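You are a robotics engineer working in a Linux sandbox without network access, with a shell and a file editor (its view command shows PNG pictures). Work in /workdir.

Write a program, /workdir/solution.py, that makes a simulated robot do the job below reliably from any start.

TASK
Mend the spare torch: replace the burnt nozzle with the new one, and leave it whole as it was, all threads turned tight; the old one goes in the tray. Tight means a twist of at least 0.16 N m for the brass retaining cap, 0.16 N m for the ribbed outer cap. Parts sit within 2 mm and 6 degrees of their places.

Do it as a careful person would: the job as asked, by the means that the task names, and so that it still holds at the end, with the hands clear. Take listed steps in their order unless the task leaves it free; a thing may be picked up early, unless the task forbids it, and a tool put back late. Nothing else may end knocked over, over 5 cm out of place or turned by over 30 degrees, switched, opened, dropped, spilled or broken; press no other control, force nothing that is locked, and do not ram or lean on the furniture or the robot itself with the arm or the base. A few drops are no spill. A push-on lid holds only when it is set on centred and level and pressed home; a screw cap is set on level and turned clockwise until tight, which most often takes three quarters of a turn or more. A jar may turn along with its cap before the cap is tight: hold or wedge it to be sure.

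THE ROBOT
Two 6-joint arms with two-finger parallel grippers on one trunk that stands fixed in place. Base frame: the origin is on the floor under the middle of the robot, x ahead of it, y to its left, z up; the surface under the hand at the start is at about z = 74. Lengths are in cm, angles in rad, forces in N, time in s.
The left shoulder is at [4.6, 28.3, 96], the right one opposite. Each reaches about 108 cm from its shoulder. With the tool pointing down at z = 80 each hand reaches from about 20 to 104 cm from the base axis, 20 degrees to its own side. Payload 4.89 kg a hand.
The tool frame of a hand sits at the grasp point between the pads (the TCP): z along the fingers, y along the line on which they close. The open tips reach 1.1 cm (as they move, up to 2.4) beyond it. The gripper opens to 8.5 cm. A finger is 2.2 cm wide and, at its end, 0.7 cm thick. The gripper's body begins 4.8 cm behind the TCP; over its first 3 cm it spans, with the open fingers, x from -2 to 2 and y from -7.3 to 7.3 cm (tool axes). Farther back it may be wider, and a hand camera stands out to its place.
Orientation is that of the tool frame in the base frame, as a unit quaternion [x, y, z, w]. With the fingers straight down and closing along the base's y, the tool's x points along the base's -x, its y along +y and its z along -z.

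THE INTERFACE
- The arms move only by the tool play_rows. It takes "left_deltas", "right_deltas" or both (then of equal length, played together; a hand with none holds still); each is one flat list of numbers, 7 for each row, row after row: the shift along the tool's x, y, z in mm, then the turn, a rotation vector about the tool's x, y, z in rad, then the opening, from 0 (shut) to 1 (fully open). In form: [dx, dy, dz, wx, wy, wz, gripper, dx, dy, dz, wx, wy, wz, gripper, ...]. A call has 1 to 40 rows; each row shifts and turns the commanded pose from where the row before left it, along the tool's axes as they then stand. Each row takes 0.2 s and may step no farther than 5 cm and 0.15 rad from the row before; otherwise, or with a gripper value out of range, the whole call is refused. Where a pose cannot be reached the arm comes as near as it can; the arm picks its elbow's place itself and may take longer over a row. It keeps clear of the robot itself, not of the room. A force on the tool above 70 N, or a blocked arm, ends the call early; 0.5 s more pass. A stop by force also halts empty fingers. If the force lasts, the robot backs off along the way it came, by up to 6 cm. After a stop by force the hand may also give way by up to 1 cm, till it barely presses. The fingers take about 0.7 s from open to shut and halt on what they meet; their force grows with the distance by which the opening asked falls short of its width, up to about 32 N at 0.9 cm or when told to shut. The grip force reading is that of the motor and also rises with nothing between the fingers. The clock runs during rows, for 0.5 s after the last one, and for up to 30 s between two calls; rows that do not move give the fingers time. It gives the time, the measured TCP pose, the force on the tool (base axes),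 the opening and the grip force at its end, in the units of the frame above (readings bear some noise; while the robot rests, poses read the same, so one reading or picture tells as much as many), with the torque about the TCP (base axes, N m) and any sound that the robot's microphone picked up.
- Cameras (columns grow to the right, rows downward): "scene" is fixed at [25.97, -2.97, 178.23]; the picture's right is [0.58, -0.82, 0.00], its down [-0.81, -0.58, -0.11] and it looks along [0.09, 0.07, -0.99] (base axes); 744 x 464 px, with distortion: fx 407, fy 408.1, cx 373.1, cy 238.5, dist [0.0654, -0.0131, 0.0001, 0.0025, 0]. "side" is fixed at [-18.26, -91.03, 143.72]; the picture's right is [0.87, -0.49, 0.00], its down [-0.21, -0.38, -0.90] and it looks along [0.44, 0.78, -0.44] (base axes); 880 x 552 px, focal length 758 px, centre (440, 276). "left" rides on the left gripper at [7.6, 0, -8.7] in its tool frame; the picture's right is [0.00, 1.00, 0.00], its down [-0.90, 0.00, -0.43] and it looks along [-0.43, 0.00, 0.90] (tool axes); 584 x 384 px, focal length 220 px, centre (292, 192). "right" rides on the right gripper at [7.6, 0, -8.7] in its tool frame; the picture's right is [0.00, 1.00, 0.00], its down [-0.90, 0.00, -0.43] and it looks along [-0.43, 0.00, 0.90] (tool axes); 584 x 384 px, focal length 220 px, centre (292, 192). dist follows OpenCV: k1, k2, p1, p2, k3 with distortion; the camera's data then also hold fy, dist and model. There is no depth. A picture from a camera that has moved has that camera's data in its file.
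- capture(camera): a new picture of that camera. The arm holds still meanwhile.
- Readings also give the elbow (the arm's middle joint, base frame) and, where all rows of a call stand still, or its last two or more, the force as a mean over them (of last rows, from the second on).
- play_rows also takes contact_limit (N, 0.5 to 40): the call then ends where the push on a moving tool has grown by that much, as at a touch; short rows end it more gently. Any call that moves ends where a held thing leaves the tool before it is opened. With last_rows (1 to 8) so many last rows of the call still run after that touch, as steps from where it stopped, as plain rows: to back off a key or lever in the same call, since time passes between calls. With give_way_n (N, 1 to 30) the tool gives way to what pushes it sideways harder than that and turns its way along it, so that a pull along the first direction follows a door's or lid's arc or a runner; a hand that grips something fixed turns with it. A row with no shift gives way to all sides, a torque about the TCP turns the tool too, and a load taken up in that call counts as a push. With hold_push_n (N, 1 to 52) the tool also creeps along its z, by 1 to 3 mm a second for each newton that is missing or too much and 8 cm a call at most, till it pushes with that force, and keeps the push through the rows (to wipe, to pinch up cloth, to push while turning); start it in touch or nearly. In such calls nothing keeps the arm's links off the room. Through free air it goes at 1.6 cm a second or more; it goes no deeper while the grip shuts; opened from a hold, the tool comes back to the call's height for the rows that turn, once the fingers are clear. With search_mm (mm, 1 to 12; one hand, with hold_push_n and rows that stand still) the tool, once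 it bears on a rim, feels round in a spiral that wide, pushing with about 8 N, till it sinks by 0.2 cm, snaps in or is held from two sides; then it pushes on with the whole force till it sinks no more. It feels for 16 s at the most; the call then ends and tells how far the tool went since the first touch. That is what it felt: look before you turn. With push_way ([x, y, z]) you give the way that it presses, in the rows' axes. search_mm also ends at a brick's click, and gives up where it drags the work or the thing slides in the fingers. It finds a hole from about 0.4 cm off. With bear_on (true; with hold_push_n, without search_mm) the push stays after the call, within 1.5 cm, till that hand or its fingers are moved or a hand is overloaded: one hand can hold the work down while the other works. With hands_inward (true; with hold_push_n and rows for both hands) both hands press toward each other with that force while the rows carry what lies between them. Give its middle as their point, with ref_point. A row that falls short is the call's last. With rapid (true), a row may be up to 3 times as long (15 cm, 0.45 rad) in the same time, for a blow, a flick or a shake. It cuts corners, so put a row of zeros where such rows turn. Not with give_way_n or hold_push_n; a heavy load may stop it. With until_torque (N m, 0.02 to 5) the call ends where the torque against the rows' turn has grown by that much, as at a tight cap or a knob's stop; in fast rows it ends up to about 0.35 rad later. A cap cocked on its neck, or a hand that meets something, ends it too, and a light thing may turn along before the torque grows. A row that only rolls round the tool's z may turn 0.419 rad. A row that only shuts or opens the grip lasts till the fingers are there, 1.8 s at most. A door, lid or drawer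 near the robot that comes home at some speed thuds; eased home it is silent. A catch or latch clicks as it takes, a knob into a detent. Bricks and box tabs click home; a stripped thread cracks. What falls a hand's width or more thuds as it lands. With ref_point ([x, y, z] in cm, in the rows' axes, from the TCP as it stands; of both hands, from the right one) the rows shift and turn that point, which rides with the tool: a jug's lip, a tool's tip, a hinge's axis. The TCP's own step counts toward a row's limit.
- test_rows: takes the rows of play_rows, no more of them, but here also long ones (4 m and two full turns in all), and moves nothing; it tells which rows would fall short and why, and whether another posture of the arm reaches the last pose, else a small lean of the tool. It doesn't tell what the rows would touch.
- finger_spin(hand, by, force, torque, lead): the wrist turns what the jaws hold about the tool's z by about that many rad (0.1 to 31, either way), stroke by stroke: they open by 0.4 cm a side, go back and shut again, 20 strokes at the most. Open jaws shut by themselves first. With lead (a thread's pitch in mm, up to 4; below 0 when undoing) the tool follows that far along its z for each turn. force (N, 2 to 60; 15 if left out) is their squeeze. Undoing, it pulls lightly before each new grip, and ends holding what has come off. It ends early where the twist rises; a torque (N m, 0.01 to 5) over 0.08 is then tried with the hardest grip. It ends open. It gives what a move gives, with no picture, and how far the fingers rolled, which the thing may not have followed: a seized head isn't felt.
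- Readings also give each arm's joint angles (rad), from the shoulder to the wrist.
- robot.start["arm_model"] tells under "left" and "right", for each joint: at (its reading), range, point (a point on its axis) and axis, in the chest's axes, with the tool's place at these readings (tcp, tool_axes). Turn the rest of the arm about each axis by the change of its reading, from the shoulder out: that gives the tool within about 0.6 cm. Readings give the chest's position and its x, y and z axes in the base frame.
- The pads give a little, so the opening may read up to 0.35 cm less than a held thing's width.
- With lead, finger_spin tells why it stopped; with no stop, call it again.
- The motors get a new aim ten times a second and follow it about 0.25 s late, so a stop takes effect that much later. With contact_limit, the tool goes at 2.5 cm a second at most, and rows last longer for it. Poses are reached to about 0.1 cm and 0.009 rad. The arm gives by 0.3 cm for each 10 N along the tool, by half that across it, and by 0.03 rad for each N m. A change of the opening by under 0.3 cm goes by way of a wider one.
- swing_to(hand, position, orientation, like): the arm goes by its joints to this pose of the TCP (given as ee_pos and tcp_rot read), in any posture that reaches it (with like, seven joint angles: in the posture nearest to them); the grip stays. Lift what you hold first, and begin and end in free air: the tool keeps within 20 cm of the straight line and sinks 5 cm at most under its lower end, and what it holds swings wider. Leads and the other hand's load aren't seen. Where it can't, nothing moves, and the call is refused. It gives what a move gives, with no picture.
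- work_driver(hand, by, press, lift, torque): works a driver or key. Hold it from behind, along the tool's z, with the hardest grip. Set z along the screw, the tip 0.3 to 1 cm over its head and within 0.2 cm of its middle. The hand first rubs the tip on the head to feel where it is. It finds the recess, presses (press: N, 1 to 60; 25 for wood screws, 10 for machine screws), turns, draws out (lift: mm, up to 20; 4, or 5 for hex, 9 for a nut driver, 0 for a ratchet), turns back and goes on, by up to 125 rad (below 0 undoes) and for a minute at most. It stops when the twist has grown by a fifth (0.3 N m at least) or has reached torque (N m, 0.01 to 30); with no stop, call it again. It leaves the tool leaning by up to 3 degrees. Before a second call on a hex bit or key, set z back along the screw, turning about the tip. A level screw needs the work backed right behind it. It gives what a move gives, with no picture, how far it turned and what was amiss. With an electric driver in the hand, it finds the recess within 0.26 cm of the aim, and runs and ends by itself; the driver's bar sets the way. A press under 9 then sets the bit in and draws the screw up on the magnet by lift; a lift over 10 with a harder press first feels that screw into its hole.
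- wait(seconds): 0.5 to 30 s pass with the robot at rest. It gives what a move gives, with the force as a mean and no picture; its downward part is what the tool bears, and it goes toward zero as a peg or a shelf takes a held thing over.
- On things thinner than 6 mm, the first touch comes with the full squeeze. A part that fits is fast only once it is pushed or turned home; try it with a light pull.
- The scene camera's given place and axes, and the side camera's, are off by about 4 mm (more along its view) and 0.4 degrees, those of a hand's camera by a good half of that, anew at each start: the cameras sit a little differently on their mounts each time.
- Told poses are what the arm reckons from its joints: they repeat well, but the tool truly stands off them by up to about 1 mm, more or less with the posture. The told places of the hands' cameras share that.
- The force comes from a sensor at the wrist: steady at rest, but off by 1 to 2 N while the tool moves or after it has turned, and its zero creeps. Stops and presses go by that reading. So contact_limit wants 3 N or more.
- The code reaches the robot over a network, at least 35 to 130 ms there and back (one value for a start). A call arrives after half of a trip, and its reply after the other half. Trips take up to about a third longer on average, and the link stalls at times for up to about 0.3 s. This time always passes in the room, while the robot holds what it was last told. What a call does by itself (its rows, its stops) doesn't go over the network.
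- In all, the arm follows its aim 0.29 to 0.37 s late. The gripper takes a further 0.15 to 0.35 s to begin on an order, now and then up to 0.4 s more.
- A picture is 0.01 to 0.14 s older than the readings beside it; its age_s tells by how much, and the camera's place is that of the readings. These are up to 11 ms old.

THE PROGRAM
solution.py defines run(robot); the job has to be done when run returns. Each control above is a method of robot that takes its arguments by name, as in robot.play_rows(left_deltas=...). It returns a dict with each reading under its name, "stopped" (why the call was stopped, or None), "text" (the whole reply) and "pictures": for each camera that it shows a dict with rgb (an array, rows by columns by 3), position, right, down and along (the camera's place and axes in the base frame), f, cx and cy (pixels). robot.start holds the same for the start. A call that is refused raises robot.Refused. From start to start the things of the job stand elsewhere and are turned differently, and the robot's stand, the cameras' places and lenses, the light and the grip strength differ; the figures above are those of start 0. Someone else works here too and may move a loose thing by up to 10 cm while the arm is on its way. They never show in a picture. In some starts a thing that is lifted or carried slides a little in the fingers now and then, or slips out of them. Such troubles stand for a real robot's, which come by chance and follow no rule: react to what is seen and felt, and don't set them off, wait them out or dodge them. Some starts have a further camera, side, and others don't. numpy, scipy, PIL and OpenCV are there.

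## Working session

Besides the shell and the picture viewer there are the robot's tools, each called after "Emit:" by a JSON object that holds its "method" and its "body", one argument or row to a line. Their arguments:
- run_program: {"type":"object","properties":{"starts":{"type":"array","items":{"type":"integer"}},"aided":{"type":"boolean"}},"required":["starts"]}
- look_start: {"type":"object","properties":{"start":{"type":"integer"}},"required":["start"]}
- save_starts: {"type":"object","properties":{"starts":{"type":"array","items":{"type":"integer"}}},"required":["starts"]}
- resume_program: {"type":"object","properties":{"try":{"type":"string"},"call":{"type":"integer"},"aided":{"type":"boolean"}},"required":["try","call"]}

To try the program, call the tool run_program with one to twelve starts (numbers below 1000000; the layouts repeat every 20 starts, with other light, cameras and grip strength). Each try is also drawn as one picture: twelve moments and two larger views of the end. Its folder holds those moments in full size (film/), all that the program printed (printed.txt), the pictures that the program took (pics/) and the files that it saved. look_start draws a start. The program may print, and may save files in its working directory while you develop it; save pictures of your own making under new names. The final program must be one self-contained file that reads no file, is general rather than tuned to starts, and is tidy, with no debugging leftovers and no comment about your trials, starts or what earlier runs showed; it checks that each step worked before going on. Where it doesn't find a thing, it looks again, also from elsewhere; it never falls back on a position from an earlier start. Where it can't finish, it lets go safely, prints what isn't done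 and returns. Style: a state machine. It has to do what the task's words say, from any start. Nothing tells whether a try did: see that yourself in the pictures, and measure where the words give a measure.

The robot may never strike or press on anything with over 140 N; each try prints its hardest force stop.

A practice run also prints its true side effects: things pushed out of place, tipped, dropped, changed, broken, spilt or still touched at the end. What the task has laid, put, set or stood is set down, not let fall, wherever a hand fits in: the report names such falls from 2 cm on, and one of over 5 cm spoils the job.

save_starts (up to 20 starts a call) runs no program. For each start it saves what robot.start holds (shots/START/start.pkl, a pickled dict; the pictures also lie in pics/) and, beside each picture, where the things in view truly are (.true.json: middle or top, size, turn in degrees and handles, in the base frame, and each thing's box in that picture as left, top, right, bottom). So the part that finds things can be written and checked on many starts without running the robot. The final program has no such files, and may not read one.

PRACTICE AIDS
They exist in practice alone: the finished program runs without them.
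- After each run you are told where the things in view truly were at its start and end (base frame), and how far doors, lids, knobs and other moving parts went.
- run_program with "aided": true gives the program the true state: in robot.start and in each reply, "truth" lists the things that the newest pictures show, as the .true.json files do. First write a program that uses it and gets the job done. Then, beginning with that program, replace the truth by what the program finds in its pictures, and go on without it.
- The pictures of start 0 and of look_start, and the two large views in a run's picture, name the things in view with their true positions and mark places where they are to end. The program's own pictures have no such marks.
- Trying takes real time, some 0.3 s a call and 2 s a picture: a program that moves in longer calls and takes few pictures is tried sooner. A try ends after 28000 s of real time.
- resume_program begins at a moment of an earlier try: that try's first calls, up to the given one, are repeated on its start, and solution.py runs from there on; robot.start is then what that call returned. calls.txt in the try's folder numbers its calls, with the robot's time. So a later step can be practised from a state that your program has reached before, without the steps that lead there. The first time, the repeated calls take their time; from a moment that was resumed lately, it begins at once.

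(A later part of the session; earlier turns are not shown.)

Emit:
{"method": "run_program", "body": {
  "starts": [1000,1001,1002,1003,1004,1005,1006,1007,1008,1009]
}}

```text
start 1000: the program ran to its end; ended at 570 s after 364 calls; force stops 0; side effects: none; picture: runs/023_start1000/film.png
truly, at the start (base frame, cm): new nozzle middle [37.8, 30.8, 75.6], turned -99.0 degrees; torch shield middle [38.0, 0.0, 86.9], turned -90.0 degrees; ribbed outer cap middle [38.0, 0.0, 83.9], turned -90.0 degrees; tip tray top [37.5, -20.9, 74.4], turned -106.0 degrees; nozzle peg board middle [37.0, 20.6, 75.0], turned -98.0 degrees; torch leaflet middle [65.7, 5.8, 87.3], turned -78.0 degrees; tray middle [37.5, -20.9, 75.4], turned -106.0 degrees
truly, at the end (base frame, cm): new nozzle middle [38.0, -0.1, 85.8], turned -142.0 degrees; torch shield middle [38.0, -0.1, 86.9], turned -87.0 degrees; ribbed outer cap middle [38.0, 0.0, 83.9], turned -40.0 degrees; burnt nozzle middle [37.5, -21.1, 76.0], turned -103.0 degrees; tip tray top [37.5, -20.9, 74.4], turned -106.0 degrees; tray middle [37.5, -20.9, 75.4], turned -106.0 degrees; black rest button middle [52.4, -48.8, 76.3], turned -90.0 degrees; brass locating pin middle [52.4, -54.2, 77.0], turned -90.0 degrees; blue heel post middle [57.8, -48.8, 76.7], turned -90.0 degrees; black rest button middle [57.8, -54.2, 76.3], turned -90.0 degrees; spare torch head middle [38.0, 0.0, 79.6], turned -90.0 degrees; black rest button middle [52.4, -59.6, 76.3], turned -90.0 degrees; post rack middle [60.5, -54.2, 74.9], turned -90.0 degrees; brass locating pin middle [57.8, -59.6, 77.0], turned -90.0 degrees; blue heel post middle [63.2, -54.2, 76.7], turned -90.0 degrees; red guide post middle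 [68.6, -48.8, 78.3], turned -90.0 degrees
The brass retaining cap took 3.01 turns and a twist of 0.44 N m.
The ribbed outer cap took 3.00 turns and a twist of 0.63 N m.
The torch has its new nozzle and is closed tight; the burnt nozzle is in the tray.

start 1001: the program ran to its end; ended at 605 s after 396 calls; force stops 0; side effects: none; picture: runs/023_start1001/film.png
truly, at the start (base frame, cm): new nozzle middle [42.2, 13.1, 75.0], turned -146.0 degrees; torch shield middle [43.0, 0.0, 86.9], turned -90.0 degrees; ribbed outer cap middle [43.0, 0.0, 83.9], turned -90.0 degrees; tip tray top [45.5, -26.3, 74.4], turned -109.0 degrees; torch leaflet middle [67.9, -6.6, 87.3], turned -92.0 degrees; tray middle [45.5, -26.3, 75.4], turned -109.0 degrees; black rest button middle [57.4, -48.8, 76.3], turned -90.0 degrees; blue heel post middle [62.8, -48.8, 76.7], turned -90.0 degrees; red guide post middle [73.6, -48.8, 78.3], turned -90.0 degrees; brass locating pin middle [57.4, -54.2, 77.0], turned -90.0 degrees; black rest button middle [62.8, -54.2, 76.3], turned -90.0 degrees; nozzle peg board middle [43.0, 23.0, 75.0], turned -67.0 degrees; blue heel post middle [68.2, -54.2, 76.7], turned -90.0 degrees; post rack middle [65.5, -54.2, 74.9], turned -90.0 degrees; spare torch head middle [43.0, 0.0, 79.6], turned -90.0 degrees
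truly, at the end (base frame, cm): new nozzle middle [43.0, 0.0, 85.8], turned 104.0 degrees; torch shield middle [43.0, 0.0, 86.9], turned -90.0 degrees; ribbed outer cap middle [43.0, 0.0, 83.9], turned -50.0 degrees; burnt nozzle middle [45.5, -26.4, 76.0], turned -104.0 degrees; tip tray top [45.5, -26.3, 74.4], turned -109.0 degrees; tray middle [45.5, -26.3, 75.4], turned -109.0 degrees; black rest button middle [57.4, -48.8, 76.3], turned -90.0 degrees; brass locating pin middle [57.4, -54.2, 77.0], turned -90.0 degrees; blue heel post middle [62.8, -48.8, 76.7], turned -90.0 degrees; black rest button middle [62.8, -54.2, 76.3], turned -90.0 degrees; black rest button middle [57.4, -59.6, 76.3], turned -90.0 degrees; post rack middle [65.5, -54.2, 74.9], turned -90.0 degrees; brass locating pin middle [62.8, -59.6, 77.0], turned -90.0 degrees; blue heel post middle [68.2, -54.2, 76.7], turned -90.0 degrees; red guide post middle [73.6, -48.8, 78.3], turned -90.0 degrees; blue heel post middle [68.2, -59.6, 76.7], turned -90.0 degrees
The brass retaining cap took 3.03 turns and a twist of 0.30 N m.
The ribbed outer cap took 3.01 turns and a twist of 0.61 N m.
The torch has its new nozzle and is closed tight; the burnt nozzle is in the tray.

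start 1002: the program ran to its end; ended at 729 s after 476 calls; force stops 0; side effects: none; picture: runs/023_start1002/film.png
truly, at the start (base frame, cm): new nozzle middle [44.8, 8.3, 75.6], turned -55.0 degrees; torch shield middle [38.0, -5.0, 86.9], turned -90.0 degrees; ribbed outer cap middle [38.0, -5.0, 83.9], turned -90.0 degrees; tip tray top [40.5, -25.3, 74.4], turned -82.0 degrees; black rest button middle [52.4, -53.8, 76.3], turned -90.0 degrees; blue heel post middle [57.8, -53.8, 76.7], turned -90.0 degrees; torch leaflet middle [65.4, 1.4, 87.3], turned -77.0 degrees; tray middle [40.5, -25.3, 75.4], turned -82.0 degrees; red guide post middle [68.6, -53.8, 78.3], turned -90.0 degrees; brass locating pin middle [52.4, -59.2, 77.0], turned -90.0 degrees; black rest button middle [57.8, -59.2, 76.3], turned -90.0 degrees; blue heel post middle [63.2, -59.2, 76.7], turned -90.0 degrees; post rack middle [60.5, -59.2, 74.9], turned -90.0 degrees; black rest button middle [52.4, -64.6, 76.3], turned -90.0 degrees; brass locating pin middle [57.8, -64.6, 77.0], turned -90.0 degrees; blue heel post middle [63.2, -64.6, 76.7], turned -90.0 degrees
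truly, at the end (base frame, cm): new nozzle middle [37.9, -5.0, 85.8], turned 79.0 degrees; torch shield middle [38.0, -5.0, 86.9], turned 152.0 degrees; ribbed outer cap middle [38.0, -5.0, 83.9], turned -50.0 degrees; burnt nozzle middle [40.5, -25.4, 76.0], turned -100.0 degrees; tip tray top [40.5, -25.3, 74.4], turned -82.0 degrees; tray middle [40.5, -25.3, 75.4], turned -82.0 degrees; black rest button middle [52.4, -53.8, 76.3], turned -90.0 degrees; blue heel post middle [57.8, -53.8, 76.7], turned -90.0 degrees; brass locating pin middle [52.4, -59.2, 77.0], turned -90.0 degrees; black rest button middle [57.8, -59.2, 76.3], turned -90.0 degrees; spare torch head middle [38.0, -5.0, 79.6], turned -90.0 degrees; black rest button middle [52.4, -64.6, 76.3], turned -90.0 degrees; post rack middle [60.5, -59.2, 74.9], turned -90.0 degrees; blue heel post middle [63.2, -59.2, 76.7], turned -90.0 degrees; brass locating pin middle [57.8, -64.6, 77.0], turned -90.0 degrees; red guide post middle [68.6, -53.8, 78.3], turned -90.0 degrees
The new nozzle is not in the fingers as it should be.
The brass retaining cap took 2.98 turns and a twist of 0.26 N m.
The ribbed outer cap is not in the fingers as it should be.
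The ribbed outer cap took 2.97 turns and a twist of 0.24 N m.
The torch has its new nozzle and is closed tight; the burnt nozzle is in the tray.

start 1003: the program ran to its end; ended at 626 s after 419 calls; force stops 0; side effects: none; picture: runs/023_start1003/film.png
truly, at the start (base frame, cm): new nozzle middle [40.4, 21.7, 75.0], turned -62.0 degrees; torch shield middle [38.0, 5.0, 86.9], turned -90.0 degrees; ribbed outer cap middle [38.0, 5.0, 83.9], turned -90.0 degrees; tip tray top [36.5, -18.2, 74.4], turned -85.0 degrees; torch leaflet middle [64.0, -0.8, 87.3], turned -85.0 degrees; nozzle peg board middle [41.9, 30.1, 75.0], turned -105.0 degrees; spare torch head middle [38.0, 5.0, 79.6], turned -90.0 degrees; tray middle [36.5, -18.2, 75.4], turned -85.0 degrees
truly, at the end (base frame, cm): new nozzle middle [38.0, 4.9, 85.8], turned -19.0 degrees; torch shield middle [38.0, 5.0, 86.9], turned -90.0 degrees; ribbed outer cap middle [38.0, 5.0, 83.9], turned -46.0 degrees; burnt nozzle middle [36.5, -18.3, 76.0], turned -108.0 degrees; tip tray top [36.5, -18.2, 74.4], turned -85.0 degrees; tray middle [36.5, -18.2, 75.4], turned -85.0 degrees; black rest button middle [52.4, -43.8, 76.3], turned -90.0 degrees; brass locating pin middle [52.4, -49.2, 77.0], turned -90.0 degrees; blue heel post middle [57.8, -43.8, 76.7], turned -90.0 degrees; black rest button middle [52.4, -54.6, 76.3], turned -90.0 degrees; black rest button middle [57.8, -49.2, 76.3], turned -90.0 degrees; post rack middle [60.5, -49.2, 74.9], turned -90.0 degrees; brass locating pin middle [57.8, -54.6, 77.0], turned -90.0 degrees; spare torch head middle [38.0, 5.0, 79.6], turned -90.0 degrees; blue heel post middle [63.2, -49.2, 76.7], turned -90.0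 degrees; red guide post middle [68.6, -43.8, 78.3], turned -90.0 degrees
The brass retaining cap took 3.00 turns and a twist of 0.32 N m.
The ribbed outer cap took 2.99 turns and a twist of 0.31 N m.
The torch has its new nozzle and is closed tight; the burnt nozzle is in the tray.

start 1004: the program ran to its end; ended at 799 s after 542 calls; force stops 0; side effects: none; picture: runs/023_start1004/film.png
truly, at the start (base frame, cm): new nozzle middle [41.3, 11.0, 76.1], turned 148.0 degrees; torch shield middle [48.0, -10.0, 86.9], turned -90.0 degrees; ribbed outer cap middle [48.0, -10.0, 83.9], turned -90.0 degrees; tip tray top [42.1, -28.6, 74.4], turned -65.0 degrees; torch leaflet middle [71.8, -11.4, 87.3], turned -74.0 degrees; nozzle peg board middle [42.3, 11.3, 75.0], turned -86.0 degrees; tray middle [42.1, -28.6, 75.4], turned -65.0 degrees; spare torch head middle [48.0, -10.0, 79.6], turned -90.0 degrees
truly, at the end (base frame, cm): new nozzle middle [48.0, -10.0, 85.8], turned -34.0 degrees; torch shield middle [48.0, -10.0, 86.9], turned 66.0 degrees; ribbed outer cap middle [48.0, -10.0, 83.9], turned -42.0 degrees; burnt nozzle middle [42.1, -28.5, 76.0], turned -79.0 degrees; tip tray top [42.1, -28.6, 74.4], turned -65.0 degrees; tray middle [42.1, -28.6, 75.4], turned -65.0 degrees; black rest button middle [62.4, -58.8, 76.3], turned -90.0 degrees; spare torch head middle [48.0, -10.0, 79.6], turned -90.0 degrees; brass locating pin middle [62.4, -64.2, 77.0], turned -90.0 degrees; blue heel post middle [67.8, -58.8, 76.7], turned -90.0 degrees; black rest button middle [67.8, -64.2, 76.3], turned -90.0 degrees; black rest button middle [62.4, -69.6, 76.3], turned -90.0 degrees
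The brass retaining cap is not in the fingers as it should be.
The burnt nozzle is not in the fingers as it should be.
The new nozzle is not in the fingers as it should be.
The brass retaining cap took 3.01 turns and a twist of 0.25 N m.
The torch shield is not in the fingers as it should be.
The ribbed outer cap took 2.98 turns and a twist of 0.27 N m.
The torch has its new nozzle and is closed tight; the burnt nozzle is in the tray.

start 1005: the program ran to its end; ended at 677 s after 453 calls; force stops 0; side effects: none; picture: runs/023_start1005/film.png
truly, at the start (base frame, cm): new nozzle middle [33.5, 12.6, 75.6], turned -145.0 degrees; torch shield middle [43.0, 0.0, 86.9], turned -90.0 degrees; ribbed outer cap middle [43.0, 0.0, 83.9], turned -90.0 degrees; tip tray top [36.2, -21.0, 74.4], turned -108.0 degrees; torch leaflet middle [62.8, 1.0, 87.3], turned -93.0 degrees; nozzle peg board middle [42.0, 21.1, 75.0], turned -92.0 degrees; spare torch head middle [43.0, 0.0, 79.6], turned -90.0 degrees
truly, at the end (base frame, cm): new nozzle middle [43.0, 0.0, 85.8], turned -152.0 degrees; torch shield middle [43.0, 0.0, 86.9], turned -88.0 degrees; ribbed outer cap middle [43.0, 0.0, 83.9], turned -54.0 degrees; burnt nozzle middle [36.4, -21.1, 76.0], turned 165.0 degrees; tip tray top [36.2, -21.0, 74.4], turned -108.0 degrees; tray middle [36.2, -21.0, 75.4], turned -108.0 degrees; black rest button middle [57.4, -48.8, 76.3], turned -90.0 degrees; brass locating pin middle [57.4, -54.2, 77.0], turned -90.0 degrees; spare torch head middle [43.0, 0.0, 79.6], turned -90.0 degrees; blue heel post middle [62.8, -48.8, 76.7], turned -90.0 degrees; black rest button middle [57.4, -59.6, 76.3], turned -90.0 degrees; black rest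 button middle [62.8, -54.2, 76.3], turned -90.0 degrees
The burnt nozzle is not in the fingers as it should be.
The brass retaining cap is not in the fingers as it should be.
The brass retaining cap took 3.02 turns and a twist of 0.30 N m.
The ribbed outer cap took 3.00 turns and a twist of 0.30 N m.
The torch has its new nozzle and is closed tight; the burnt nozzle is in the tray.

start 1006: the program ran to its end; ended at 670 s after 420 calls; force stops 0; side effects: none; picture: runs/023_start1006/film.png
truly, at the start (base frame, cm): new nozzle middle [27.9, 18.9, 75.0], turned -114.0 degrees; torch shield middle [38.0, -5.0, 86.9], turned -90.0 degrees; ribbed outer cap middle [38.0, -5.0, 83.9], turned -90.0 degrees; tip tray top [37.8, -31.1, 74.4], turned -94.0 degrees; blue heel post middle [57.8, -53.8, 76.7], turned -90.0 degrees; red guide post middle [68.6, -53.8, 78.3], turned -90.0 degrees; black rest button middle [52.4, -53.8, 76.3], turned -90.0 degrees; torch leaflet middle [63.6, -8.4, 87.3], turned -80.0 degrees; black rest button middle [57.8, -59.2, 76.3], turned -90.0 degrees; brass locating pin middle [52.4, -59.2, 77.0], turned -90.0 degrees; blue heel post middle [63.2, -59.2, 76.7], turned -90.0 degrees; spare torch head middle [38.0, -5.0, 79.6], turned -90.0 degrees; post rack middle [60.5, -59.2, 74.9], turned -90.0 degrees; brass locating pin middle [57.8, -64.6, 77.0], turned -90.0 degrees; red guide post middle [68.6, -64.6, 78.3], turned -90.0 degrees; black rest button middle [52.4, -64.6, 76.3], turned -90.0 degrees
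truly, at the end (base frame, cm): torch shield middle [38.0, -5.0, 86.9], turned -89.0 degrees; ribbed outer cap middle [38.0, -5.0, 83.9], turned -43.0 degrees; burnt nozzle middle [38.0, -31.2, 76.0], turned -103.0 degrees; tip tray top [37.8, -31.1, 74.4], turned -94.0 degrees; tray middle [37.8, -31.1, 75.4], turned -94.0 degrees; black rest button middle [52.4, -53.8, 76.3], turned -90.0 degrees; brass locating pin middle [52.4, -59.2, 77.0], turned -90.0 degrees; blue heel post middle [57.8, -53.8, 76.7], turned -90.0 degrees; black rest button middle [52.4, -64.6, 76.3], turned -90.0 degrees; black rest button middle [57.8, -59.2, 76.3], turned -90.0 degrees; post rack middle [60.5, -59.2, 74.9], turned -90.0 degrees; brass locating pin middle [57.8, -64.6, 77.0], turned -90.0 degrees; blue heel post middle [63.2, -59.2, 76.7], turned -90.0 degrees; spare torch head middle [38.0, -5.0, 79.6], turned -90.0 degrees; red guide post middle [68.6, -53.8, 78.3], turned -90.0 degrees; blue heel post middle [63.2, -64.6, 76.7], turned -90.0 degrees
The brass retaining cap took 2.99 turns and a twist of 0.30 N m.
The ribbed outer cap took 2.99 turns and a twist of 0.29 N m.
The torch has its new nozzle and is closed tight; the burnt nozzle is in the tray.

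start 1007: the program ran to its end; ended at 655 s after 422 calls; force stops 0; side effects: none; picture: runs/023_start1007/film.png
truly, at the start (base frame, cm): new nozzle middle [36.1, 31.5, 75.6], turned -147.0 degrees; torch shield middle [38.0, 0.0, 86.9], turned -90.0 degrees; ribbed outer cap middle [38.0, 0.0, 83.9], turned -90.0 degrees; tip tray top [43.1, -21.1, 74.4], turned -78.0 degrees; torch leaflet middle [66.5, -8.8, 87.3], turned -84.0 degrees; tray middle [43.1, -21.1, 75.4], turned -78.0 degrees; spare torch head middle [38.0, 0.0, 79.6], turned -90.0 degrees; nozzle peg board middle [37.2, 16.6, 75.0], turned -87.0 degrees
truly, at the end (base frame, cm): new nozzle middle [38.0, 0.0, 85.8], turned 170.0 degrees; torch shield middle [38.0, 0.0, 86.9], turned -89.0 degrees; ribbed outer cap middle [38.0, 0.0, 83.9], turned -42.0 degrees; burnt nozzle middle [43.1, -21.2, 76.0], turned -101.0 degrees; tip tray top [43.1, -21.1, 74.4], turned -78.0 degrees; tray middle [43.1, -21.1, 75.4], turned -78.0 degrees; black rest button middle [52.4, -48.8, 76.3], turned -90.0 degrees; blue heel post middle [57.8, -48.8, 76.7], turned -90.0 degrees; brass locating pin middle [52.4, -54.2, 77.0], turned -90.0 degrees; black rest button middle [57.8, -54.2, 76.3], turned -90.0 degrees; black rest button middle [52.4, -59.6, 76.3], turned -90.0 degrees; post rack middle [60.5, -54.2, 74.9], turned -90.0 degrees; blue heel post middle [63.2, -54.2, 76.7], turned -90.0 degrees; red guide post middle [68.6, -48.8, 78.3], turned -90.0 degrees; torch leaflet middle [66.5, -8.8, 87.3], turned -84.0 degrees; brass locating pin middle [57.8, -59.6, 77.0], turned -90.0 degrees
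The brass retaining cap took 2.96 turns and a twist of 0.25 N m.
The ribbed outer cap took 2.99 turns and a twist of 0.24 N m.
The torch has its new nozzle and is closed tight; the burnt nozzle is in the tray.

start 1008: the program ran to its end; ended at 660 s after 420 calls; force stops 0; side effects: none; picture: runs/023_start1008/film.png
truly, at the start (base frame, cm): new nozzle middle [46.0, 29.8, 75.6], turned 94.0 degrees; torch shield middle [43.0, 0.0, 86.9], turned -90.0 degrees; ribbed outer cap middle [43.0, 0.0, 83.9], turned -90.0 degrees; tip tray top [39.1, -25.7, 74.4], turned -114.0 degrees; torch leaflet middle [68.5, -2.3, 87.3], turned -91.0 degrees; nozzle peg board middle [45.1, 16.0, 75.0], turned -120.0 degrees; tray middle [39.1, -25.7, 75.4], turned -114.0 degrees; spare torch head middle [43.0, 0.0, 79.6], turned -90.0 degrees; blue heel post middle [62.8, -48.8, 76.7], turned -90.0 degrees; black rest button middle [57.4, -48.8, 76.3], turned -90.0 degrees; red guide post middle [73.6, -48.8, 78.3], turned -90.0 degrees
truly, at the end (base frame, cm): new nozzle middle [42.9, 0.0, 85.8], turned 56.0 degrees; torch shield middle [43.0, 0.0, 86.9], turned -129.0 degrees; ribbed outer cap middle [43.0, 0.0, 83.9], turned -45.0 degrees; burnt nozzle middle [39.2, -25.7, 76.0], turned -108.0 degrees; tip tray top [39.1, -25.7, 74.4], turned -114.0 degrees; tray middle [39.1, -25.7, 75.4], turned -114.0 degrees; black rest button middle [57.4, -48.8, 76.3], turned -90.0 degrees; brass locating pin middle [57.4, -54.2, 77.0], turned -90.0 degrees; blue heel post middle [62.8, -48.8, 76.7], turned -90.0 degrees; black rest button middle [57.4, -59.6, 76.3], turned -90.0 degrees; black rest button middle [62.8, -54.2, 76.3], turned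 -90.0 degrees; brass locating pin middle [62.8, -59.6, 77.0], turned -90.0 degrees; post rack middle [65.5, -54.2, 74.9], turned -90.0 degrees; blue heel post middle [68.2, -54.2, 76.7], turned -90.0 degrees; spare torch head middle [43.0, 0.0, 79.6], turned -90.0 degrees; red guide post middle [73.6, -48.8, 78.3], turned -90.0 degrees
The brass retaining cap took 3.02 turns and a twist of 0.29 N m.
The torch shield is not in the fingers as it should be.
The ribbed outer cap took 2.98 turns and a twist of 0.28 N m.
The torch has its new nozzle and is closed tight; the burnt nozzle is in the tray.

start 1009: the program ran to its end; ended at 557 s after 373 calls; force stops 0; side effects: none; picture: runs/023_start1009/film.png
truly, at the start (base frame, cm): new nozzle middle [31.5, 15.2, 75.6], turned -33.0 degrees; torch shield middle [43.0, -5.0, 86.9], turned -90.0 degrees; ribbed outer cap middle [43.0, -5.0, 83.9], turned -90.0 degrees; tip tray top [45.2, -28.9, 74.4], turned -89.0 degrees; torch leaflet middle [64.4, 2.9, 87.3], turned -92.0 degrees; nozzle peg board middle [42.6, 13.1, 75.0], turned -117.0 degrees; tray middle [45.2, -28.9, 75.4], turned -89.0 degrees; black rest button middle [57.4, -53.8, 76.3], turned -90.0 degrees; spare torch head middle [43.0, -5.0, 79.6], turned -90.0 degrees; blue heel post middle [62.8, -53.8, 76.7], turned -90.0 degrees; brass locating pin middle [57.4, -59.2, 77.0], turned -90.0 degrees; black rest button middle [62.8, -59.2, 76.3], turned -90.0 degrees
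truly, at the end (base frame, cm): new nozzle middle [43.0, -4.9, 85.8], turned -48.0 degrees; torch shield middle [43.0, -5.0, 86.9], turned -88.0 degrees; ribbed outer cap middle [43.0, -5.0, 83.9], turned -45.0 degrees; burnt nozzle middle [45.4, -28.8, 76.0], turned -101.0 degrees; tip tray top [45.2, -28.9, 74.4], turned -89.0 degrees; tray middle [45.2, -28.9, 75.4], turned -89.0 degrees; black rest button middle [57.4, -53.8, 76.3], turned -90.0 degrees; blue heel post middle [62.8, -53.8, 76.7], turned -90.0 degrees; brass locating pin middle [57.4, -59.2, 77.0], turned -90.0 degrees; black rest button middle [62.8, -59.2, 76.3], turned -90.0 degrees; black rest button middle [57.4, -64.6, 76.3], turned -90.0 degrees; post rack middle [65.5, -59.2, 74.9], turned -90.0 degrees; spare torch head middle [43.0, -5.0, 79.6], turned -90.0 degrees; blue heel post middle [68.2, -59.2, 76.7], turned -90.0 degrees; brass locating pin middle [62.8, -64.6, 77.0], turned -90.0 degrees; red guide post middle [73.6, -53.8, 78.3], turned -90.0 degrees
The brass retaining cap took 3.10 turns and a twist of 0.30 N m.
The ribbed outer cap took 3.00 turns and a twist of 0.30 N m.
The torch has its new nozzle and is closed tight; the burnt nozzle is in the tray.
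```

```bash
cd /workdir && ls && ls runs 2>/dev/null | tail -15; wc -l solution.py; cat dev/strip.py
```

```text
dev
pics
runs
shots
solution.py
src
start0
021_start214
021_start216
022_start201
022_start204
022_start212
023_start1000
023_start1001
023_start1002
023_start1003
023_start1004
023_start1005
023_start1006
023_start1007
023_start1008
023_start1009
1445 solution.py
import sys,glob,cv2,json,numpy as np,re
r=sys.argv[1]; t0,t1=float(sys.argv[2]),float(sys.argv[3]); cols=int(sys.argv[4]) if len(sys.argv)>4 else 6
caps=[(int(l.split()[0]),float(l.split()[1])) for l in open(f'runs/{r}/calls.txt') if 'capture' in l]
fs=sorted(f for f in glob.glob(f'runs/{r}/pics/*_left.png') if '/000_' not in f)
print(len(caps),len(fs))
ims=[]
for (n,t),f in zip(caps,fs):
    if t0<=t<=t1:
        j=json.load(open(f[:-3]+'json')); im=cv2.imread(f)[40:330,130:454]; im=cv2.resize(im,(216,193),interpolation=cv2.INTER_AREA)
        cv2.putText(im,f"{n} {t:.0f}s z{j['position'][2]:.0f}",(2,12),0,0.42,(0,0,255),1); ims.append(im)
ims=ims[:36]
while len(ims)%cols: ims.append(0*ims[0])
cv2.imwrite('pics/m1.png',np.vstack([np.hstack(ims[k:k+cols]) for k in range(0,len(ims),cols)]))
```

Emit:
{"method": "run_program", "body": {
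  "starts": [1010,1011,1012,1013,1014,1015,1016,1017,1018,1019]
}}

```text
start 1010: the program ran to its end; ended at 751 s after 489 calls; force stops 0; side effects: none; picture: runs/024_start1010/film.png
truly, at the start (base frame, cm): new nozzle middle [48.3, 5.1, 75.6], turned 155.0 degrees; torch shield middle [48.0, -5.0, 86.9], turned -90.0 degrees; ribbed outer cap middle [48.0, -5.0, 83.9], turned -90.0 degrees; tip tray top [43.8, -29.6, 74.4], turned -74.0 degrees; torch leaflet middle [70.6, -4.5, 87.3], turned -83.0 degrees; nozzle peg board middle [44.5, 14.3, 75.0], turned -103.0 degrees; tray middle [43.8, -29.6, 75.4], turned -74.0 degrees; black rest button middle [62.4, -53.8, 76.3], turned -90.0 degrees; blue heel post middle [67.8, -53.8, 76.7], turned -90.0 degrees; spare torch head middle [48.0, -5.0, 79.6], turned -90.0 degrees
truly, at the end (base frame, cm): new nozzle middle [47.9, -5.0, 85.8], turned -22.0 degrees; torch shield middle [48.0, -5.0, 86.9], turned -89.0 degrees; ribbed outer cap middle [48.0, -5.0, 83.9], turned -39.0 degrees; burnt nozzle middle [43.9, -29.8, 76.0], turned -98.0 degrees; tip tray top [43.8, -29.6, 74.4], turned -74.0 degrees; tray middle [43.8, -29.6, 75.4], turned -74.0 degrees; black rest button middle [62.4, -53.8, 76.3], turned -90.0 degrees; brass locating pin middle [62.4, -59.2, 77.0], turned -90.0 degrees; blue heel post middle [67.8, -53.8, 76.7], turned -90.0 degrees; black rest button middle [62.4, -64.6, 76.3], turned -90.0 degrees; black rest button middle [67.8, -59.2, 76.3], turned -90.0 degrees; spare torch head middle [48.0, -5.0, 79.6], turned -90.0 degrees; post rack middle [70.5, -59.2, 74.9], turned -90.0 degrees; brass locating pin middle [67.8, -64.6, 77.0], turned -90.0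 degrees; blue heel post middle [73.2, -59.2, 76.7], turned -90.0 degrees
The new nozzle is not in the fingers as it should be.
The brass retaining cap is not in the fingers as it should be.
The brass retaining cap took 3.00 turns and a twist of 0.27 N m.
The ribbed outer cap took 2.98 turns and a twist of 0.28 N m.
The torch has its new nozzle and is closed tight; the burnt nozzle is in the tray.

start 1011: the program ran to its end; ended at 613 s after 411 calls; force stops 0; side effects: none; picture: runs/024_start1011/film.png
truly, at the start (base frame, cm): new nozzle middle [42.8, 29.8, 75.6], turned -126.0 degrees; torch shield middle [48.0, 0.0, 86.9], turned -90.0 degrees; ribbed outer cap middle [48.0, 0.0, 83.9], turned -90.0 degrees; tip tray top [44.7, -23.9, 74.4], turned -98.0 degrees; nozzle peg board middle [43.2, 19.1, 75.0], turned -93.0 degrees; spare torch head middle [48.0, 0.0, 79.6], turned -90.0 degrees; torch leaflet middle [76.1, 1.5, 87.3], turned -75.0 degrees; tray middle [44.7, -23.9, 75.4], turned -98.0 degrees
truly, at the end (base frame, cm): swirl ring middle [49.3, -28.4, 75.2], turned 137.0 degrees; new nozzle middle [48.0, 0.0, 85.7], turned 107.0 degrees; torch shield middle [48.0, 0.0, 86.9], turned -89.0 degrees; ribbed outer cap middle [48.0, 0.0, 83.9], turned -44.0 degrees; burnt nozzle middle [44.7, -24.0, 76.0], turned -107.0 degrees; tip tray top [44.7, -23.9, 74.4], turned -98.0 degrees; tray middle [44.7, -23.9, 75.4], turned -98.0 degrees; black rest button middle [62.4, -48.8, 76.3], turned -90.0 degrees; brass locating pin middle [62.4, -54.2, 77.0], turned -90.0 degrees; blue heel post middle [67.8, -48.8, 76.7], turned -90.0 degrees; black rest button middle [62.4, -59.6, 76.3], turned -90.0 degrees;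 black rest button middle [67.8, -54.2, 76.3], turned -90.0 degrees; brass locating pin middle [67.8, -59.6, 77.0], turned -90.0 degrees; post rack middle [70.5, -54.2, 74.9], turned -90.0 degrees; spare torch head middle [48.0, 0.0, 79.6], turned -90.0 degrees; blue heel post middle [73.2, -54.2, 76.7], turned -90.0 degrees
The brass retaining cap took 2.99 turns and a twist of 0.26 N m.
The ribbed outer cap took 2.99 turns and a twist of 0.29 N m.
The torch has its new nozzle and is closed tight; the burnt nozzle is in the tray.

start 1012: the program ran to its end; ended at 631 s after 393 calls; force stops 0; side effects: none; picture: runs/024_start1012/film.png
truly, at the start (base frame, cm): new nozzle middle [52.2, 18.3, 75.6], turned -54.0 degrees; torch shield middle [43.0, 10.0, 86.9], turned -90.0 degrees; ribbed outer cap middle [43.0, 10.0, 83.9], turned -90.0 degrees; tip tray top [41.7, -14.1, 74.4], turned -63.0 degrees; nozzle peg board middle [46.1, 33.3, 75.0], turned -112.0 degrees; torch leaflet middle [71.5, 6.5, 87.3], turned -84.0 degrees; black rest button middle [57.4, -38.8, 76.3], turned -90.0 degrees; tray middle [41.7, -14.1, 75.4], turned -63.0 degrees; blue heel post middle [62.8, -38.8, 76.7], turned -90.0 degrees; red guide post middle [73.6, -38.8, 78.3], turned -90.0 degrees; spare torch head middle [43.0, 10.0, 79.6], turned -90.0 degrees; brass locating pin middle [57.4, -44.2, 77.0], turned -90.0 degrees; black rest button middle [62.8, -44.2, 76.3], turned -90.0 degrees
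truly, at the end (base frame, cm): new nozzle middle [43.0, 10.1, 85.8], turned -67.0 degrees; torch shield middle [43.0, 10.0, 86.9], turned -91.0 degrees; ribbed outer cap middle [43.0, 10.0, 83.9], turned -7.0 degrees; burnt nozzle middle [41.8, -14.0, 76.0], turned -118.0 degrees; tip tray top [41.7, -14.1, 74.4], turned -63.0 degrees; tray middle [41.7, -14.1, 75.4], turned -63.0 degrees; black rest button middle [57.4, -38.8, 76.3], turned -90.0 degrees; brass locating pin middle [57.4, -44.2, 77.0], turned -90.0 degrees; blue heel post middle [62.8, -38.8, 76.7], turned -90.0 degrees; black rest button middle [62.8, -44.2, 76.3], turned -90.0 degrees; black rest button middle [57.4, -49.6, 76.3], turned -90.0 degrees; post rack middle [65.5, -44.2, 74.9], turned -90.0 degrees; brass locating pin middle [62.8, -49.6, 77.0], turned -90.0 degrees; blue heel post middle [68.2, -44.2, 76.7], turned -90.0 degrees; red guide post middle [73.6, -38.8, 78.3], turned -90.0 degrees; spare torch head middle [43.0, 10.0, 79.6], turned -90.0 degrees
The brass retaining cap is not in the fingers as it should be.
The brass retaining cap took 2.98 turns and a twist of 0.28 N m.
The ribbed outer cap took 3.02 turns and a twist of 0.30 N m.
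The torch has its new nozzle and is closed tight; the burnt nozzle is in the tray.

start 1013: the program ran to its end; ended at 544 s after 367 calls; force stops 0; side effects: none; picture: runs/024_start1013/film.png
truly, at the start (base frame, cm): new nozzle middle [27.5, 20.0, 75.6], turned 91.0 degrees; torch shield middle [38.0, 0.0, 86.9], turned -90.0 degrees; ribbed outer cap middle [38.0, 0.0, 83.9], turned -90.0 degrees; tip tray top [38.4, -20.7, 74.4], turned -97.0 degrees; torch leaflet middle [64.3, -8.8, 87.3], turned -78.0 degrees; tray middle [38.4, -20.7, 75.4], turned -97.0 degrees; black rest button middle [52.4, -48.8, 76.3], turned -90.0 degrees; blue heel post middle [57.8, -48.8, 76.7], turned -90.0 degrees; nozzle peg board middle [38.7, 22.4, 75.0], turned -114.0 degrees; spare torch head middle [38.0, 0.0, 79.6], turned -90.0 degrees; red guide post middle [68.6, -48.8, 78.3], turned -90.0 degrees; brass locating pin middle [52.4, -54.2, 77.0], turned -90.0 degrees
truly, at the end (base frame, cm): swirl ring middle [43.4, -14.0, 74.8], turned 162.0 degrees; new nozzle middle [38.0, 0.0, 85.7], turned 70.0 degrees; torch shield middle [38.0, 0.0, 86.9], turned -87.0 degrees; ribbed outer cap middle [38.0, 0.0, 83.9], turned -49.0 degrees; burnt nozzle middle [38.4, -20.8, 76.0], turned -103.0 degrees; tip tray top [38.4, -20.7, 74.4], turned -97.0 degrees; tray middle [38.4, -20.7, 75.4], turned -97.0 degrees; black rest button middle [52.4, -48.8, 76.3], turned -90.0 degrees; brass locating pin middle [52.4, -54.2, 77.0], turned -90.0 degrees; blue heel post middle [57.8, -48.8, 76.7], turned -90.0 degrees; black rest button middle [57.8, -54.2, 76.3], turned -90.0 degrees; spare torch head middle [38.0, 0.0, 79.6], turned -90.0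 degrees; black rest button middle [52.4, -59.6, 76.3], turned -90.0 degrees; torch leaflet middle [64.3, -8.8, 87.3], turned -78.0 degrees; post rack middle [60.5, -54.2, 74.9], turned -90.0 degrees; brass locating pin middle [57.8, -59.6, 77.0], turned -90.0 degrees
The brass retaining cap took 2.99 turns and a twist of 0.31 N m.
The ribbed outer cap took 2.99 turns and a twist of 0.31 N m.
The torch has its new nozzle and is closed tight; the burnt nozzle is in the tray.

start 1014: the program ran to its end; ended at 603 s after 399 calls; force stops 0; side effects: none; picture: runs/024_start1014/film.png
truly, at the start (base frame, cm): new nozzle middle [41.7, 24.3, 76.1], turned -158.0 degrees; torch shield middle [38.0, 0.0, 86.9], turned -90.0 degrees; ribbed outer cap middle [38.0, 0.0, 83.9], turned -90.0 degrees; tip tray top [31.6, -26.2, 74.4], turned -111.0 degrees; torch leaflet middle [61.9, -1.9, 87.3], turned -74.0 degrees; tray middle [31.6, -26.2, 75.4], turned -111.0 degrees; spare torch head middle [38.0, 0.0, 79.6], turned -90.0 degrees; nozzle peg board middle [38.4, 27.2, 75.0], turned -92.0 degrees; black rest button middle [52.4, -48.8, 76.3], turned -90.0 degrees; blue heel post middle [57.8, -48.8, 76.7], turned -90.0 degrees; red guide post middle [68.6, -48.8, 78.3], turned -90.0 degrees
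truly, at the end (base frame, cm): new nozzle middle [38.1, 0.0, 85.8], turned -120.0 degrees; torch shield middle [38.1, 0.0, 86.9], turned -50.0 degrees; ribbed outer cap middle [38.0, 0.0, 83.9], turned -46.0 degrees; burnt nozzle middle [31.7, -26.2, 76.0], turned -111.0 degrees; tip tray top [31.6, -26.2, 74.4], turned -111.0 degrees; tray middle [31.6, -26.2, 75.4], turned -111.0 degrees; black rest button middle [52.4, -48.8, 76.3], turned -90.0 degrees; brass locating pin middle [52.4, -54.2, 77.0], turned -90.0 degrees; blue heel post middle [57.8, -48.8, 76.7], turned -90.0 degrees; black rest button middle [52.4, -59.6, 76.3], turned -90.0 degrees; black rest button middle [57.8, -54.2, 76.3], turned -90.0 degrees; brass locating pin middle [57.8, -59.6, 77.0], turned -90.0 degrees; post rack middle [60.5, -54.2, 74.9], turned -90.0 degrees; blue heel post middle [63.2, -54.2, 76.7], turned -90.0 degrees; spare torch head middle [38.0, 0.0, 79.6], turned -90.0 degrees; red guide post middle [68.6, -48.8, 78.3], turned -90.0 degrees
The brass retaining cap took 2.99 turns and a twist of 0.28 N m.
The torch shield is not in the fingers as it should be.
The ribbed outer cap took 3.00 turns and a twist of 0.25 N m.
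The torch has its new nozzle and is closed tight; the burnt nozzle is in the tray.

start 1015: the program ran to its end; ended at 623 s after 412 calls; force stops 0; side effects: none; picture: runs/024_start1015/film.png
truly, at the start (base frame, cm): new nozzle middle [52.8, 12.1, 75.6], turned -54.0 degrees; torch shield middle [43.0, 5.0, 86.9], turned -90.0 degrees; ribbed outer cap middle [43.0, 5.0, 83.9], turned -90.0 degrees; tip tray top [37.0, -16.0, 74.4], turned -55.0 degrees; torch leaflet middle [67.0, 11.6, 87.3], turned -87.0 degrees; black rest button middle [57.4, -43.8, 76.3], turned -90.0 degrees; tray middle [37.0, -16.0, 75.4], turned -55.0 degrees; blue heel post middle [62.8, -43.8, 76.7], turned -90.0 degrees; nozzle peg board middle [41.5, 21.5, 75.0], turned -107.0 degrees; spare torch head middle [43.0, 5.0, 79.6], turned -90.0 degrees; brass locating pin middle [57.4, -49.2, 77.0], turned -90.0 degrees; black rest button middle [62.8, -49.2, 76.3], turned -90.0 degrees; red guide post middle [73.6, -43.8, 78.3], turned -90.0 degrees; blue heel post middle [68.2, -49.2, 76.7], turned -90.0 degrees; black rest button middle [57.4, -54.6, 76.3], turned -90.0 degrees; post rack middle [65.5, -49.2, 74.9], turned -90.0 degrees
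truly, at the end (base frame, cm): swirl ring middle [36.9, -19.6, 75.5], turned 48.0 degrees; new nozzle middle [43.0, 5.1, 85.7], turned -121.0 degrees; torch shield middle [43.0, 5.0, 86.9], turned -90.0 degrees; ribbed outer cap middle [43.0, 5.0, 83.9], turned -38.0 degrees; burnt nozzle middle [37.1, -16.0, 76.0], turned -110.0 degrees; tip tray top [37.0, -16.0, 74.4], turned -55.0 degrees; tray middle [37.0, -16.0, 75.4], turned -55.0 degrees; black rest button middle [57.4, -43.8, 76.3], turned -90.0 degrees; brass locating pin middle [57.4, -49.2, 77.0], turned -90.0 degrees; blue heel post middle [62.8, -43.8, 76.7], turned -90.0 degrees; spare torch head middle [43.0, 5.0, 79.6], turned -90.0 degrees; black rest button middle [57.4, -54.6, 76.3], turned -90.0 degrees; black rest button middle [62.8, -49.2, 76.3], turned -90.0 degrees
The new nozzle is not in the fingers as it should be.
The brass retaining cap took 2.98 turns and a twist of 0.25 N m.
The ribbed outer cap took 2.98 turns and a twist of 0.26 N m.
The torch has its new nozzle and is closed tight; the burnt nozzle is in the tray.

start 1016: the program ran to its end; ended at 658 s after 413 calls; force stops 0; side effects: none; picture: runs/024_start1016/film.png
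truly, at the start (base frame, cm): new nozzle middle [29.2, 17.9, 75.0], turned -30.0 degrees; torch shield middle [43.0, -5.0, 86.9], turned -90.0 degrees; ribbed outer cap middle [43.0, -5.0, 83.9], turned -90.0 degrees; tip tray top [39.0, -19.9, 74.4], turned -86.0 degrees; nozzle peg board middle [41.1, 22.0, 75.0], turned -97.0 degrees; spare torch head middle [43.0, -5.0, 79.6], turned -90.0 degrees; torch leaflet middle [69.3, -10.3, 87.3], turned -72.0 degrees; blue heel post middle [62.8, -53.8, 76.7], turned -90.0 degrees; black rest button middle [57.4, -53.8, 76.3], turned -90.0 degrees; red guide post middle [73.6, -53.8, 78.3], turned -90.0 degrees; brass locating pin middle [57.4, -59.2, 77.0], turned -90.0 degrees; black rest button middle [62.8, -59.2, 76.3], turned -90.0 degrees; blue heel post middle [68.2, -59.2, 76.7], turned -90.0 degrees
truly, at the end (base frame, cm): new nozzle middle [43.1, -5.0, 85.8], turned 162.0 degrees; torch shield middle [43.0, -5.0, 86.9], turned -89.0 degrees; ribbed outer cap middle [43.0, -5.0, 83.9], turned -38.0 degrees; burnt nozzle middle [39.2, -19.8, 76.0], turned -101.0 degrees; tip tray top [39.0, -19.9, 74.4], turned -86.0 degrees; tray middle [39.0, -19.9, 75.4], turned -86.0 degrees; spare torch head middle [43.0, -5.0, 79.6], turned -90.0 degrees; black rest button middle [57.4, -53.8, 76.3], turned -90.0 degrees; blue heel post middle [62.8, -53.8, 76.7], turned -90.0 degrees; brass locating pin middle [57.4, -59.2, 77.0], turned -90.0 degrees; torch leaflet middle [69.3, -10.3, 87.3], turned -72.0 degrees; black rest button middle [62.8, -59.2, 76.3], turned -90.0 degrees
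The brass retaining cap took 2.98 turns and a twist of 0.29 N m.
The ribbed outer cap took 2.99 turns and a twist of 0.27 N m.
The torch has its new nozzle and is closed tight; the burnt nozzle is in the tray.

start 1017: the program ran to its end; ended at 571 s after 365 calls; force stops 0; side effects: none; picture: runs/024_start1017/film.png
truly, at the start (base frame, cm): new nozzle middle [46.6, 29.6, 75.6], turned -41.0 degrees; torch shield middle [43.0, 0.0, 86.9], turned -90.0 degrees; ribbed outer cap middle [43.0, 0.0, 83.9], turned -90.0 degrees; tip tray top [37.5, -26.8, 74.4], turned -120.0 degrees; torch leaflet middle [62.4, 5.9, 87.3], turned -88.0 degrees; tray middle [37.5, -26.8, 75.4], turned -120.0 degrees; spare torch head middle [43.0, 0.0, 79.6], turned -90.0 degrees; black rest button middle [57.4, -48.8, 76.3], turned -90.0 degrees; blue heel post middle [62.8, -48.8, 76.7], turned -90.0 degrees
truly, at the end (base frame, cm): new nozzle middle [42.9, 0.0, 85.8], turned -78.0 degrees; torch shield middle [43.0, 0.0, 86.9], turned -89.0 degrees; ribbed outer cap middle [43.0, 0.0, 83.9], turned -47.0 degrees; burnt nozzle middle [37.6, -26.9, 76.0], turned -110.0 degrees; tip tray top [37.5, -26.8, 74.4], turned -120.0 degrees; tray middle [37.5, -26.8, 75.4], turned -120.0 degrees; black rest button middle [57.4, -48.8, 76.3], turned -90.0 degrees; brass locating pin middle [57.4, -54.2, 77.0], turned -90.0 degrees; blue heel post middle [62.8, -48.8, 76.7], turned -90.0 degrees; black rest button middle [57.4, -59.6, 76.3], turned -90.0 degrees; black rest button middle [62.8, -54.2, 76.3], turned -90.0 degrees; brass locating pin middle [62.8, -59.6, 77.0], turned -90.0 degrees; post rack middle [65.5, -54.2, 74.9], turned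 -90.0 degrees; blue heel post middle [68.2, -54.2, 76.7], turned -90.0 degrees; spare torch head middle [43.0, 0.0, 79.6], turned -90.0 degrees
The brass retaining cap took 2.99 turns and a twist of 0.29 N m.
The ribbed outer cap took 2.99 turns and a twist of 0.29 N m.
The torch has its new nozzle and is closed tight; the burnt nozzle is in the tray.

start 1018: the program ran to its end; ended at 568 s after 359 calls; force stops 0; side effects: none; picture: runs/024_start1018/film.png
truly, at the start (base frame, cm): new nozzle middle [40.7, 20.5, 75.6], turned 60.0 degrees; torch shield middle [43.0, 5.0, 86.9], turned -90.0 degrees; ribbed outer cap middle [43.0, 5.0, 83.9], turned -90.0 degrees; tip tray top [45.0, -9.4, 74.4], turned -95.0 degrees; torch leaflet middle [64.5, 3.2, 87.3], turned -91.0 degrees; tray middle [45.0, -9.4, 75.4], turned -95.0 degrees; nozzle peg board middle [40.9, 28.7, 75.0], turned -94.0 degrees; spare torch head middle [43.0, 5.0, 79.6], turned -90.0 degrees; blue heel post middle [62.8, -43.8, 76.7], turned -90.0 degrees; black rest button middle [57.4, -43.8, 76.3], turned -90.0 degrees; red guide post middle [73.6, -43.8, 78.3], turned -90.0 degrees
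truly, at the end (base frame, cm): new nozzle middle [43.0, 5.1, 85.8], turned 101.0 degrees; torch shield middle [43.0, 5.0, 86.9], turned -91.0 degrees; ribbed outer cap middle [43.0, 5.0, 83.9], turned -44.0 degrees; burnt nozzle middle [45.2, -9.3, 76.0], turned -100.0 degrees; tip tray top [45.0, -9.4, 74.4], turned -95.0 degrees; tray middle [45.0, -9.4, 75.4], turned -95.0 degrees; spare torch head middle [43.0, 5.0, 79.6], turned -90.0 degrees; black rest button middle [57.4, -43.8, 76.3], turned -90.0 degrees; torch leaflet middle [64.5, 3.2, 87.3], turned -91.0 degrees; blue heel post middle [62.8, -43.8, 76.7], turned -90.0 degrees; brass locating pin middle [57.4, -49.2, 77.0], turned -90.0 degrees; black rest button middle [62.8, -49.2, 76.3], turned -90.0 degrees; black rest button middle [57.4, -54.6, 76.3], turned -90.0 degrees; red guide post middle [73.6, -43.8, 78.3], turned -90.0 degrees; post rack middle [65.5, -49.2, 74.9], turned -90.0 degrees; blue heel post middle [68.2, -49.2, 76.7], turned -90.0 degrees
The brass retaining cap took 2.99 turns and a twist of 0.27 N m.
The ribbed outer cap took 3.00 turns and a twist of 0.32 N m.
The torch has its new nozzle and is closed tight; the burnt nozzle is in the tray.

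start 1019: the program ran to its end; ended at 546 s after 365 calls; force stops 0; side effects: none; picture: runs/024_start1019/film.png
truly, at the start (base frame, cm): new nozzle middle [42.2, 19.0, 75.6], turned 70.0 degrees; torch shield middle [38.0, -10.0, 86.9], turned -90.0 degrees; ribbed outer cap middle [38.0, -10.0, 83.9], turned -90.0 degrees; tip tray top [34.6, -28.7, 74.4], turned -61.0 degrees; torch leaflet middle [58.1, -18.4, 87.3], turned -91.0 degrees; red guide post middle [68.6, -58.8, 78.3], turned -90.0 degrees; blue heel post middle [57.8, -58.8, 76.7], turned -90.0 degrees; black rest button middle [52.4, -58.8, 76.3], turned -90.0 degrees; blue heel post middle [63.2, -64.2, 76.7], turned -90.0 degrees; black rest button middle [57.8, -64.2, 76.3], turned -90.0 degrees; brass locating pin middle [52.4, -64.2, 77.0], turned -90.0 degrees; nozzle peg board middle [34.6, 4.8, 75.0], turned -105.0 degrees; post rack middle [60.5, -64.2, 74.9], turned -90.0 degrees; red guide post middle [68.6, -69.6, 78.3], turned -90.0 degrees; spare torch head middle [38.0, -10.0, 79.6], turned -90.0 degrees; blue heel post middle [63.2, -69.6, 76.7], turned -90.0 degrees
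truly, at the end (base frame, cm): new nozzle middle [38.0, -9.9, 85.8], turned 37.0 degrees; torch shield middle [38.0, -10.0, 86.9], turned -91.0 degrees; ribbed outer cap middle [38.0, -10.0, 83.9], turned -43.0 degrees; burnt nozzle middle [34.7, -28.7, 76.0], turned -103.0 degrees; tip tray top [34.6, -28.7, 74.4], turned -61.0 degrees; tray middle [34.6, -28.7, 75.4], turned -61.0 degrees; black rest button middle [52.4, -58.8, 76.3], turned -90.0 degrees; torch leaflet middle [58.1, -18.4, 87.3], turned -91.0 degrees; spare torch head middle [38.0, -10.0, 79.6], turned -90.0 degrees; brass locating pin middle [52.4, -64.2, 77.0], turned -90.0 degrees; blue heel post middle [57.8, -58.8, 76.7], turned -90.0 degrees; black rest button middle [57.8, -64.2, 76.3], turned -90.0 degrees; black rest button middle [52.4, -69.6, 76.3], turned -90.0 degrees; post rack middle [60.5, -64.2, 74.9], turned -90.0 degrees
The brass retaining cap took 3.00 turns and a twist of 0.31 N m.
The ribbed outer cap took 2.99 turns and a twist of 0.32 N m.
The torch has its new nozzle and is closed tight; the burnt nozzle is in the tray.
```

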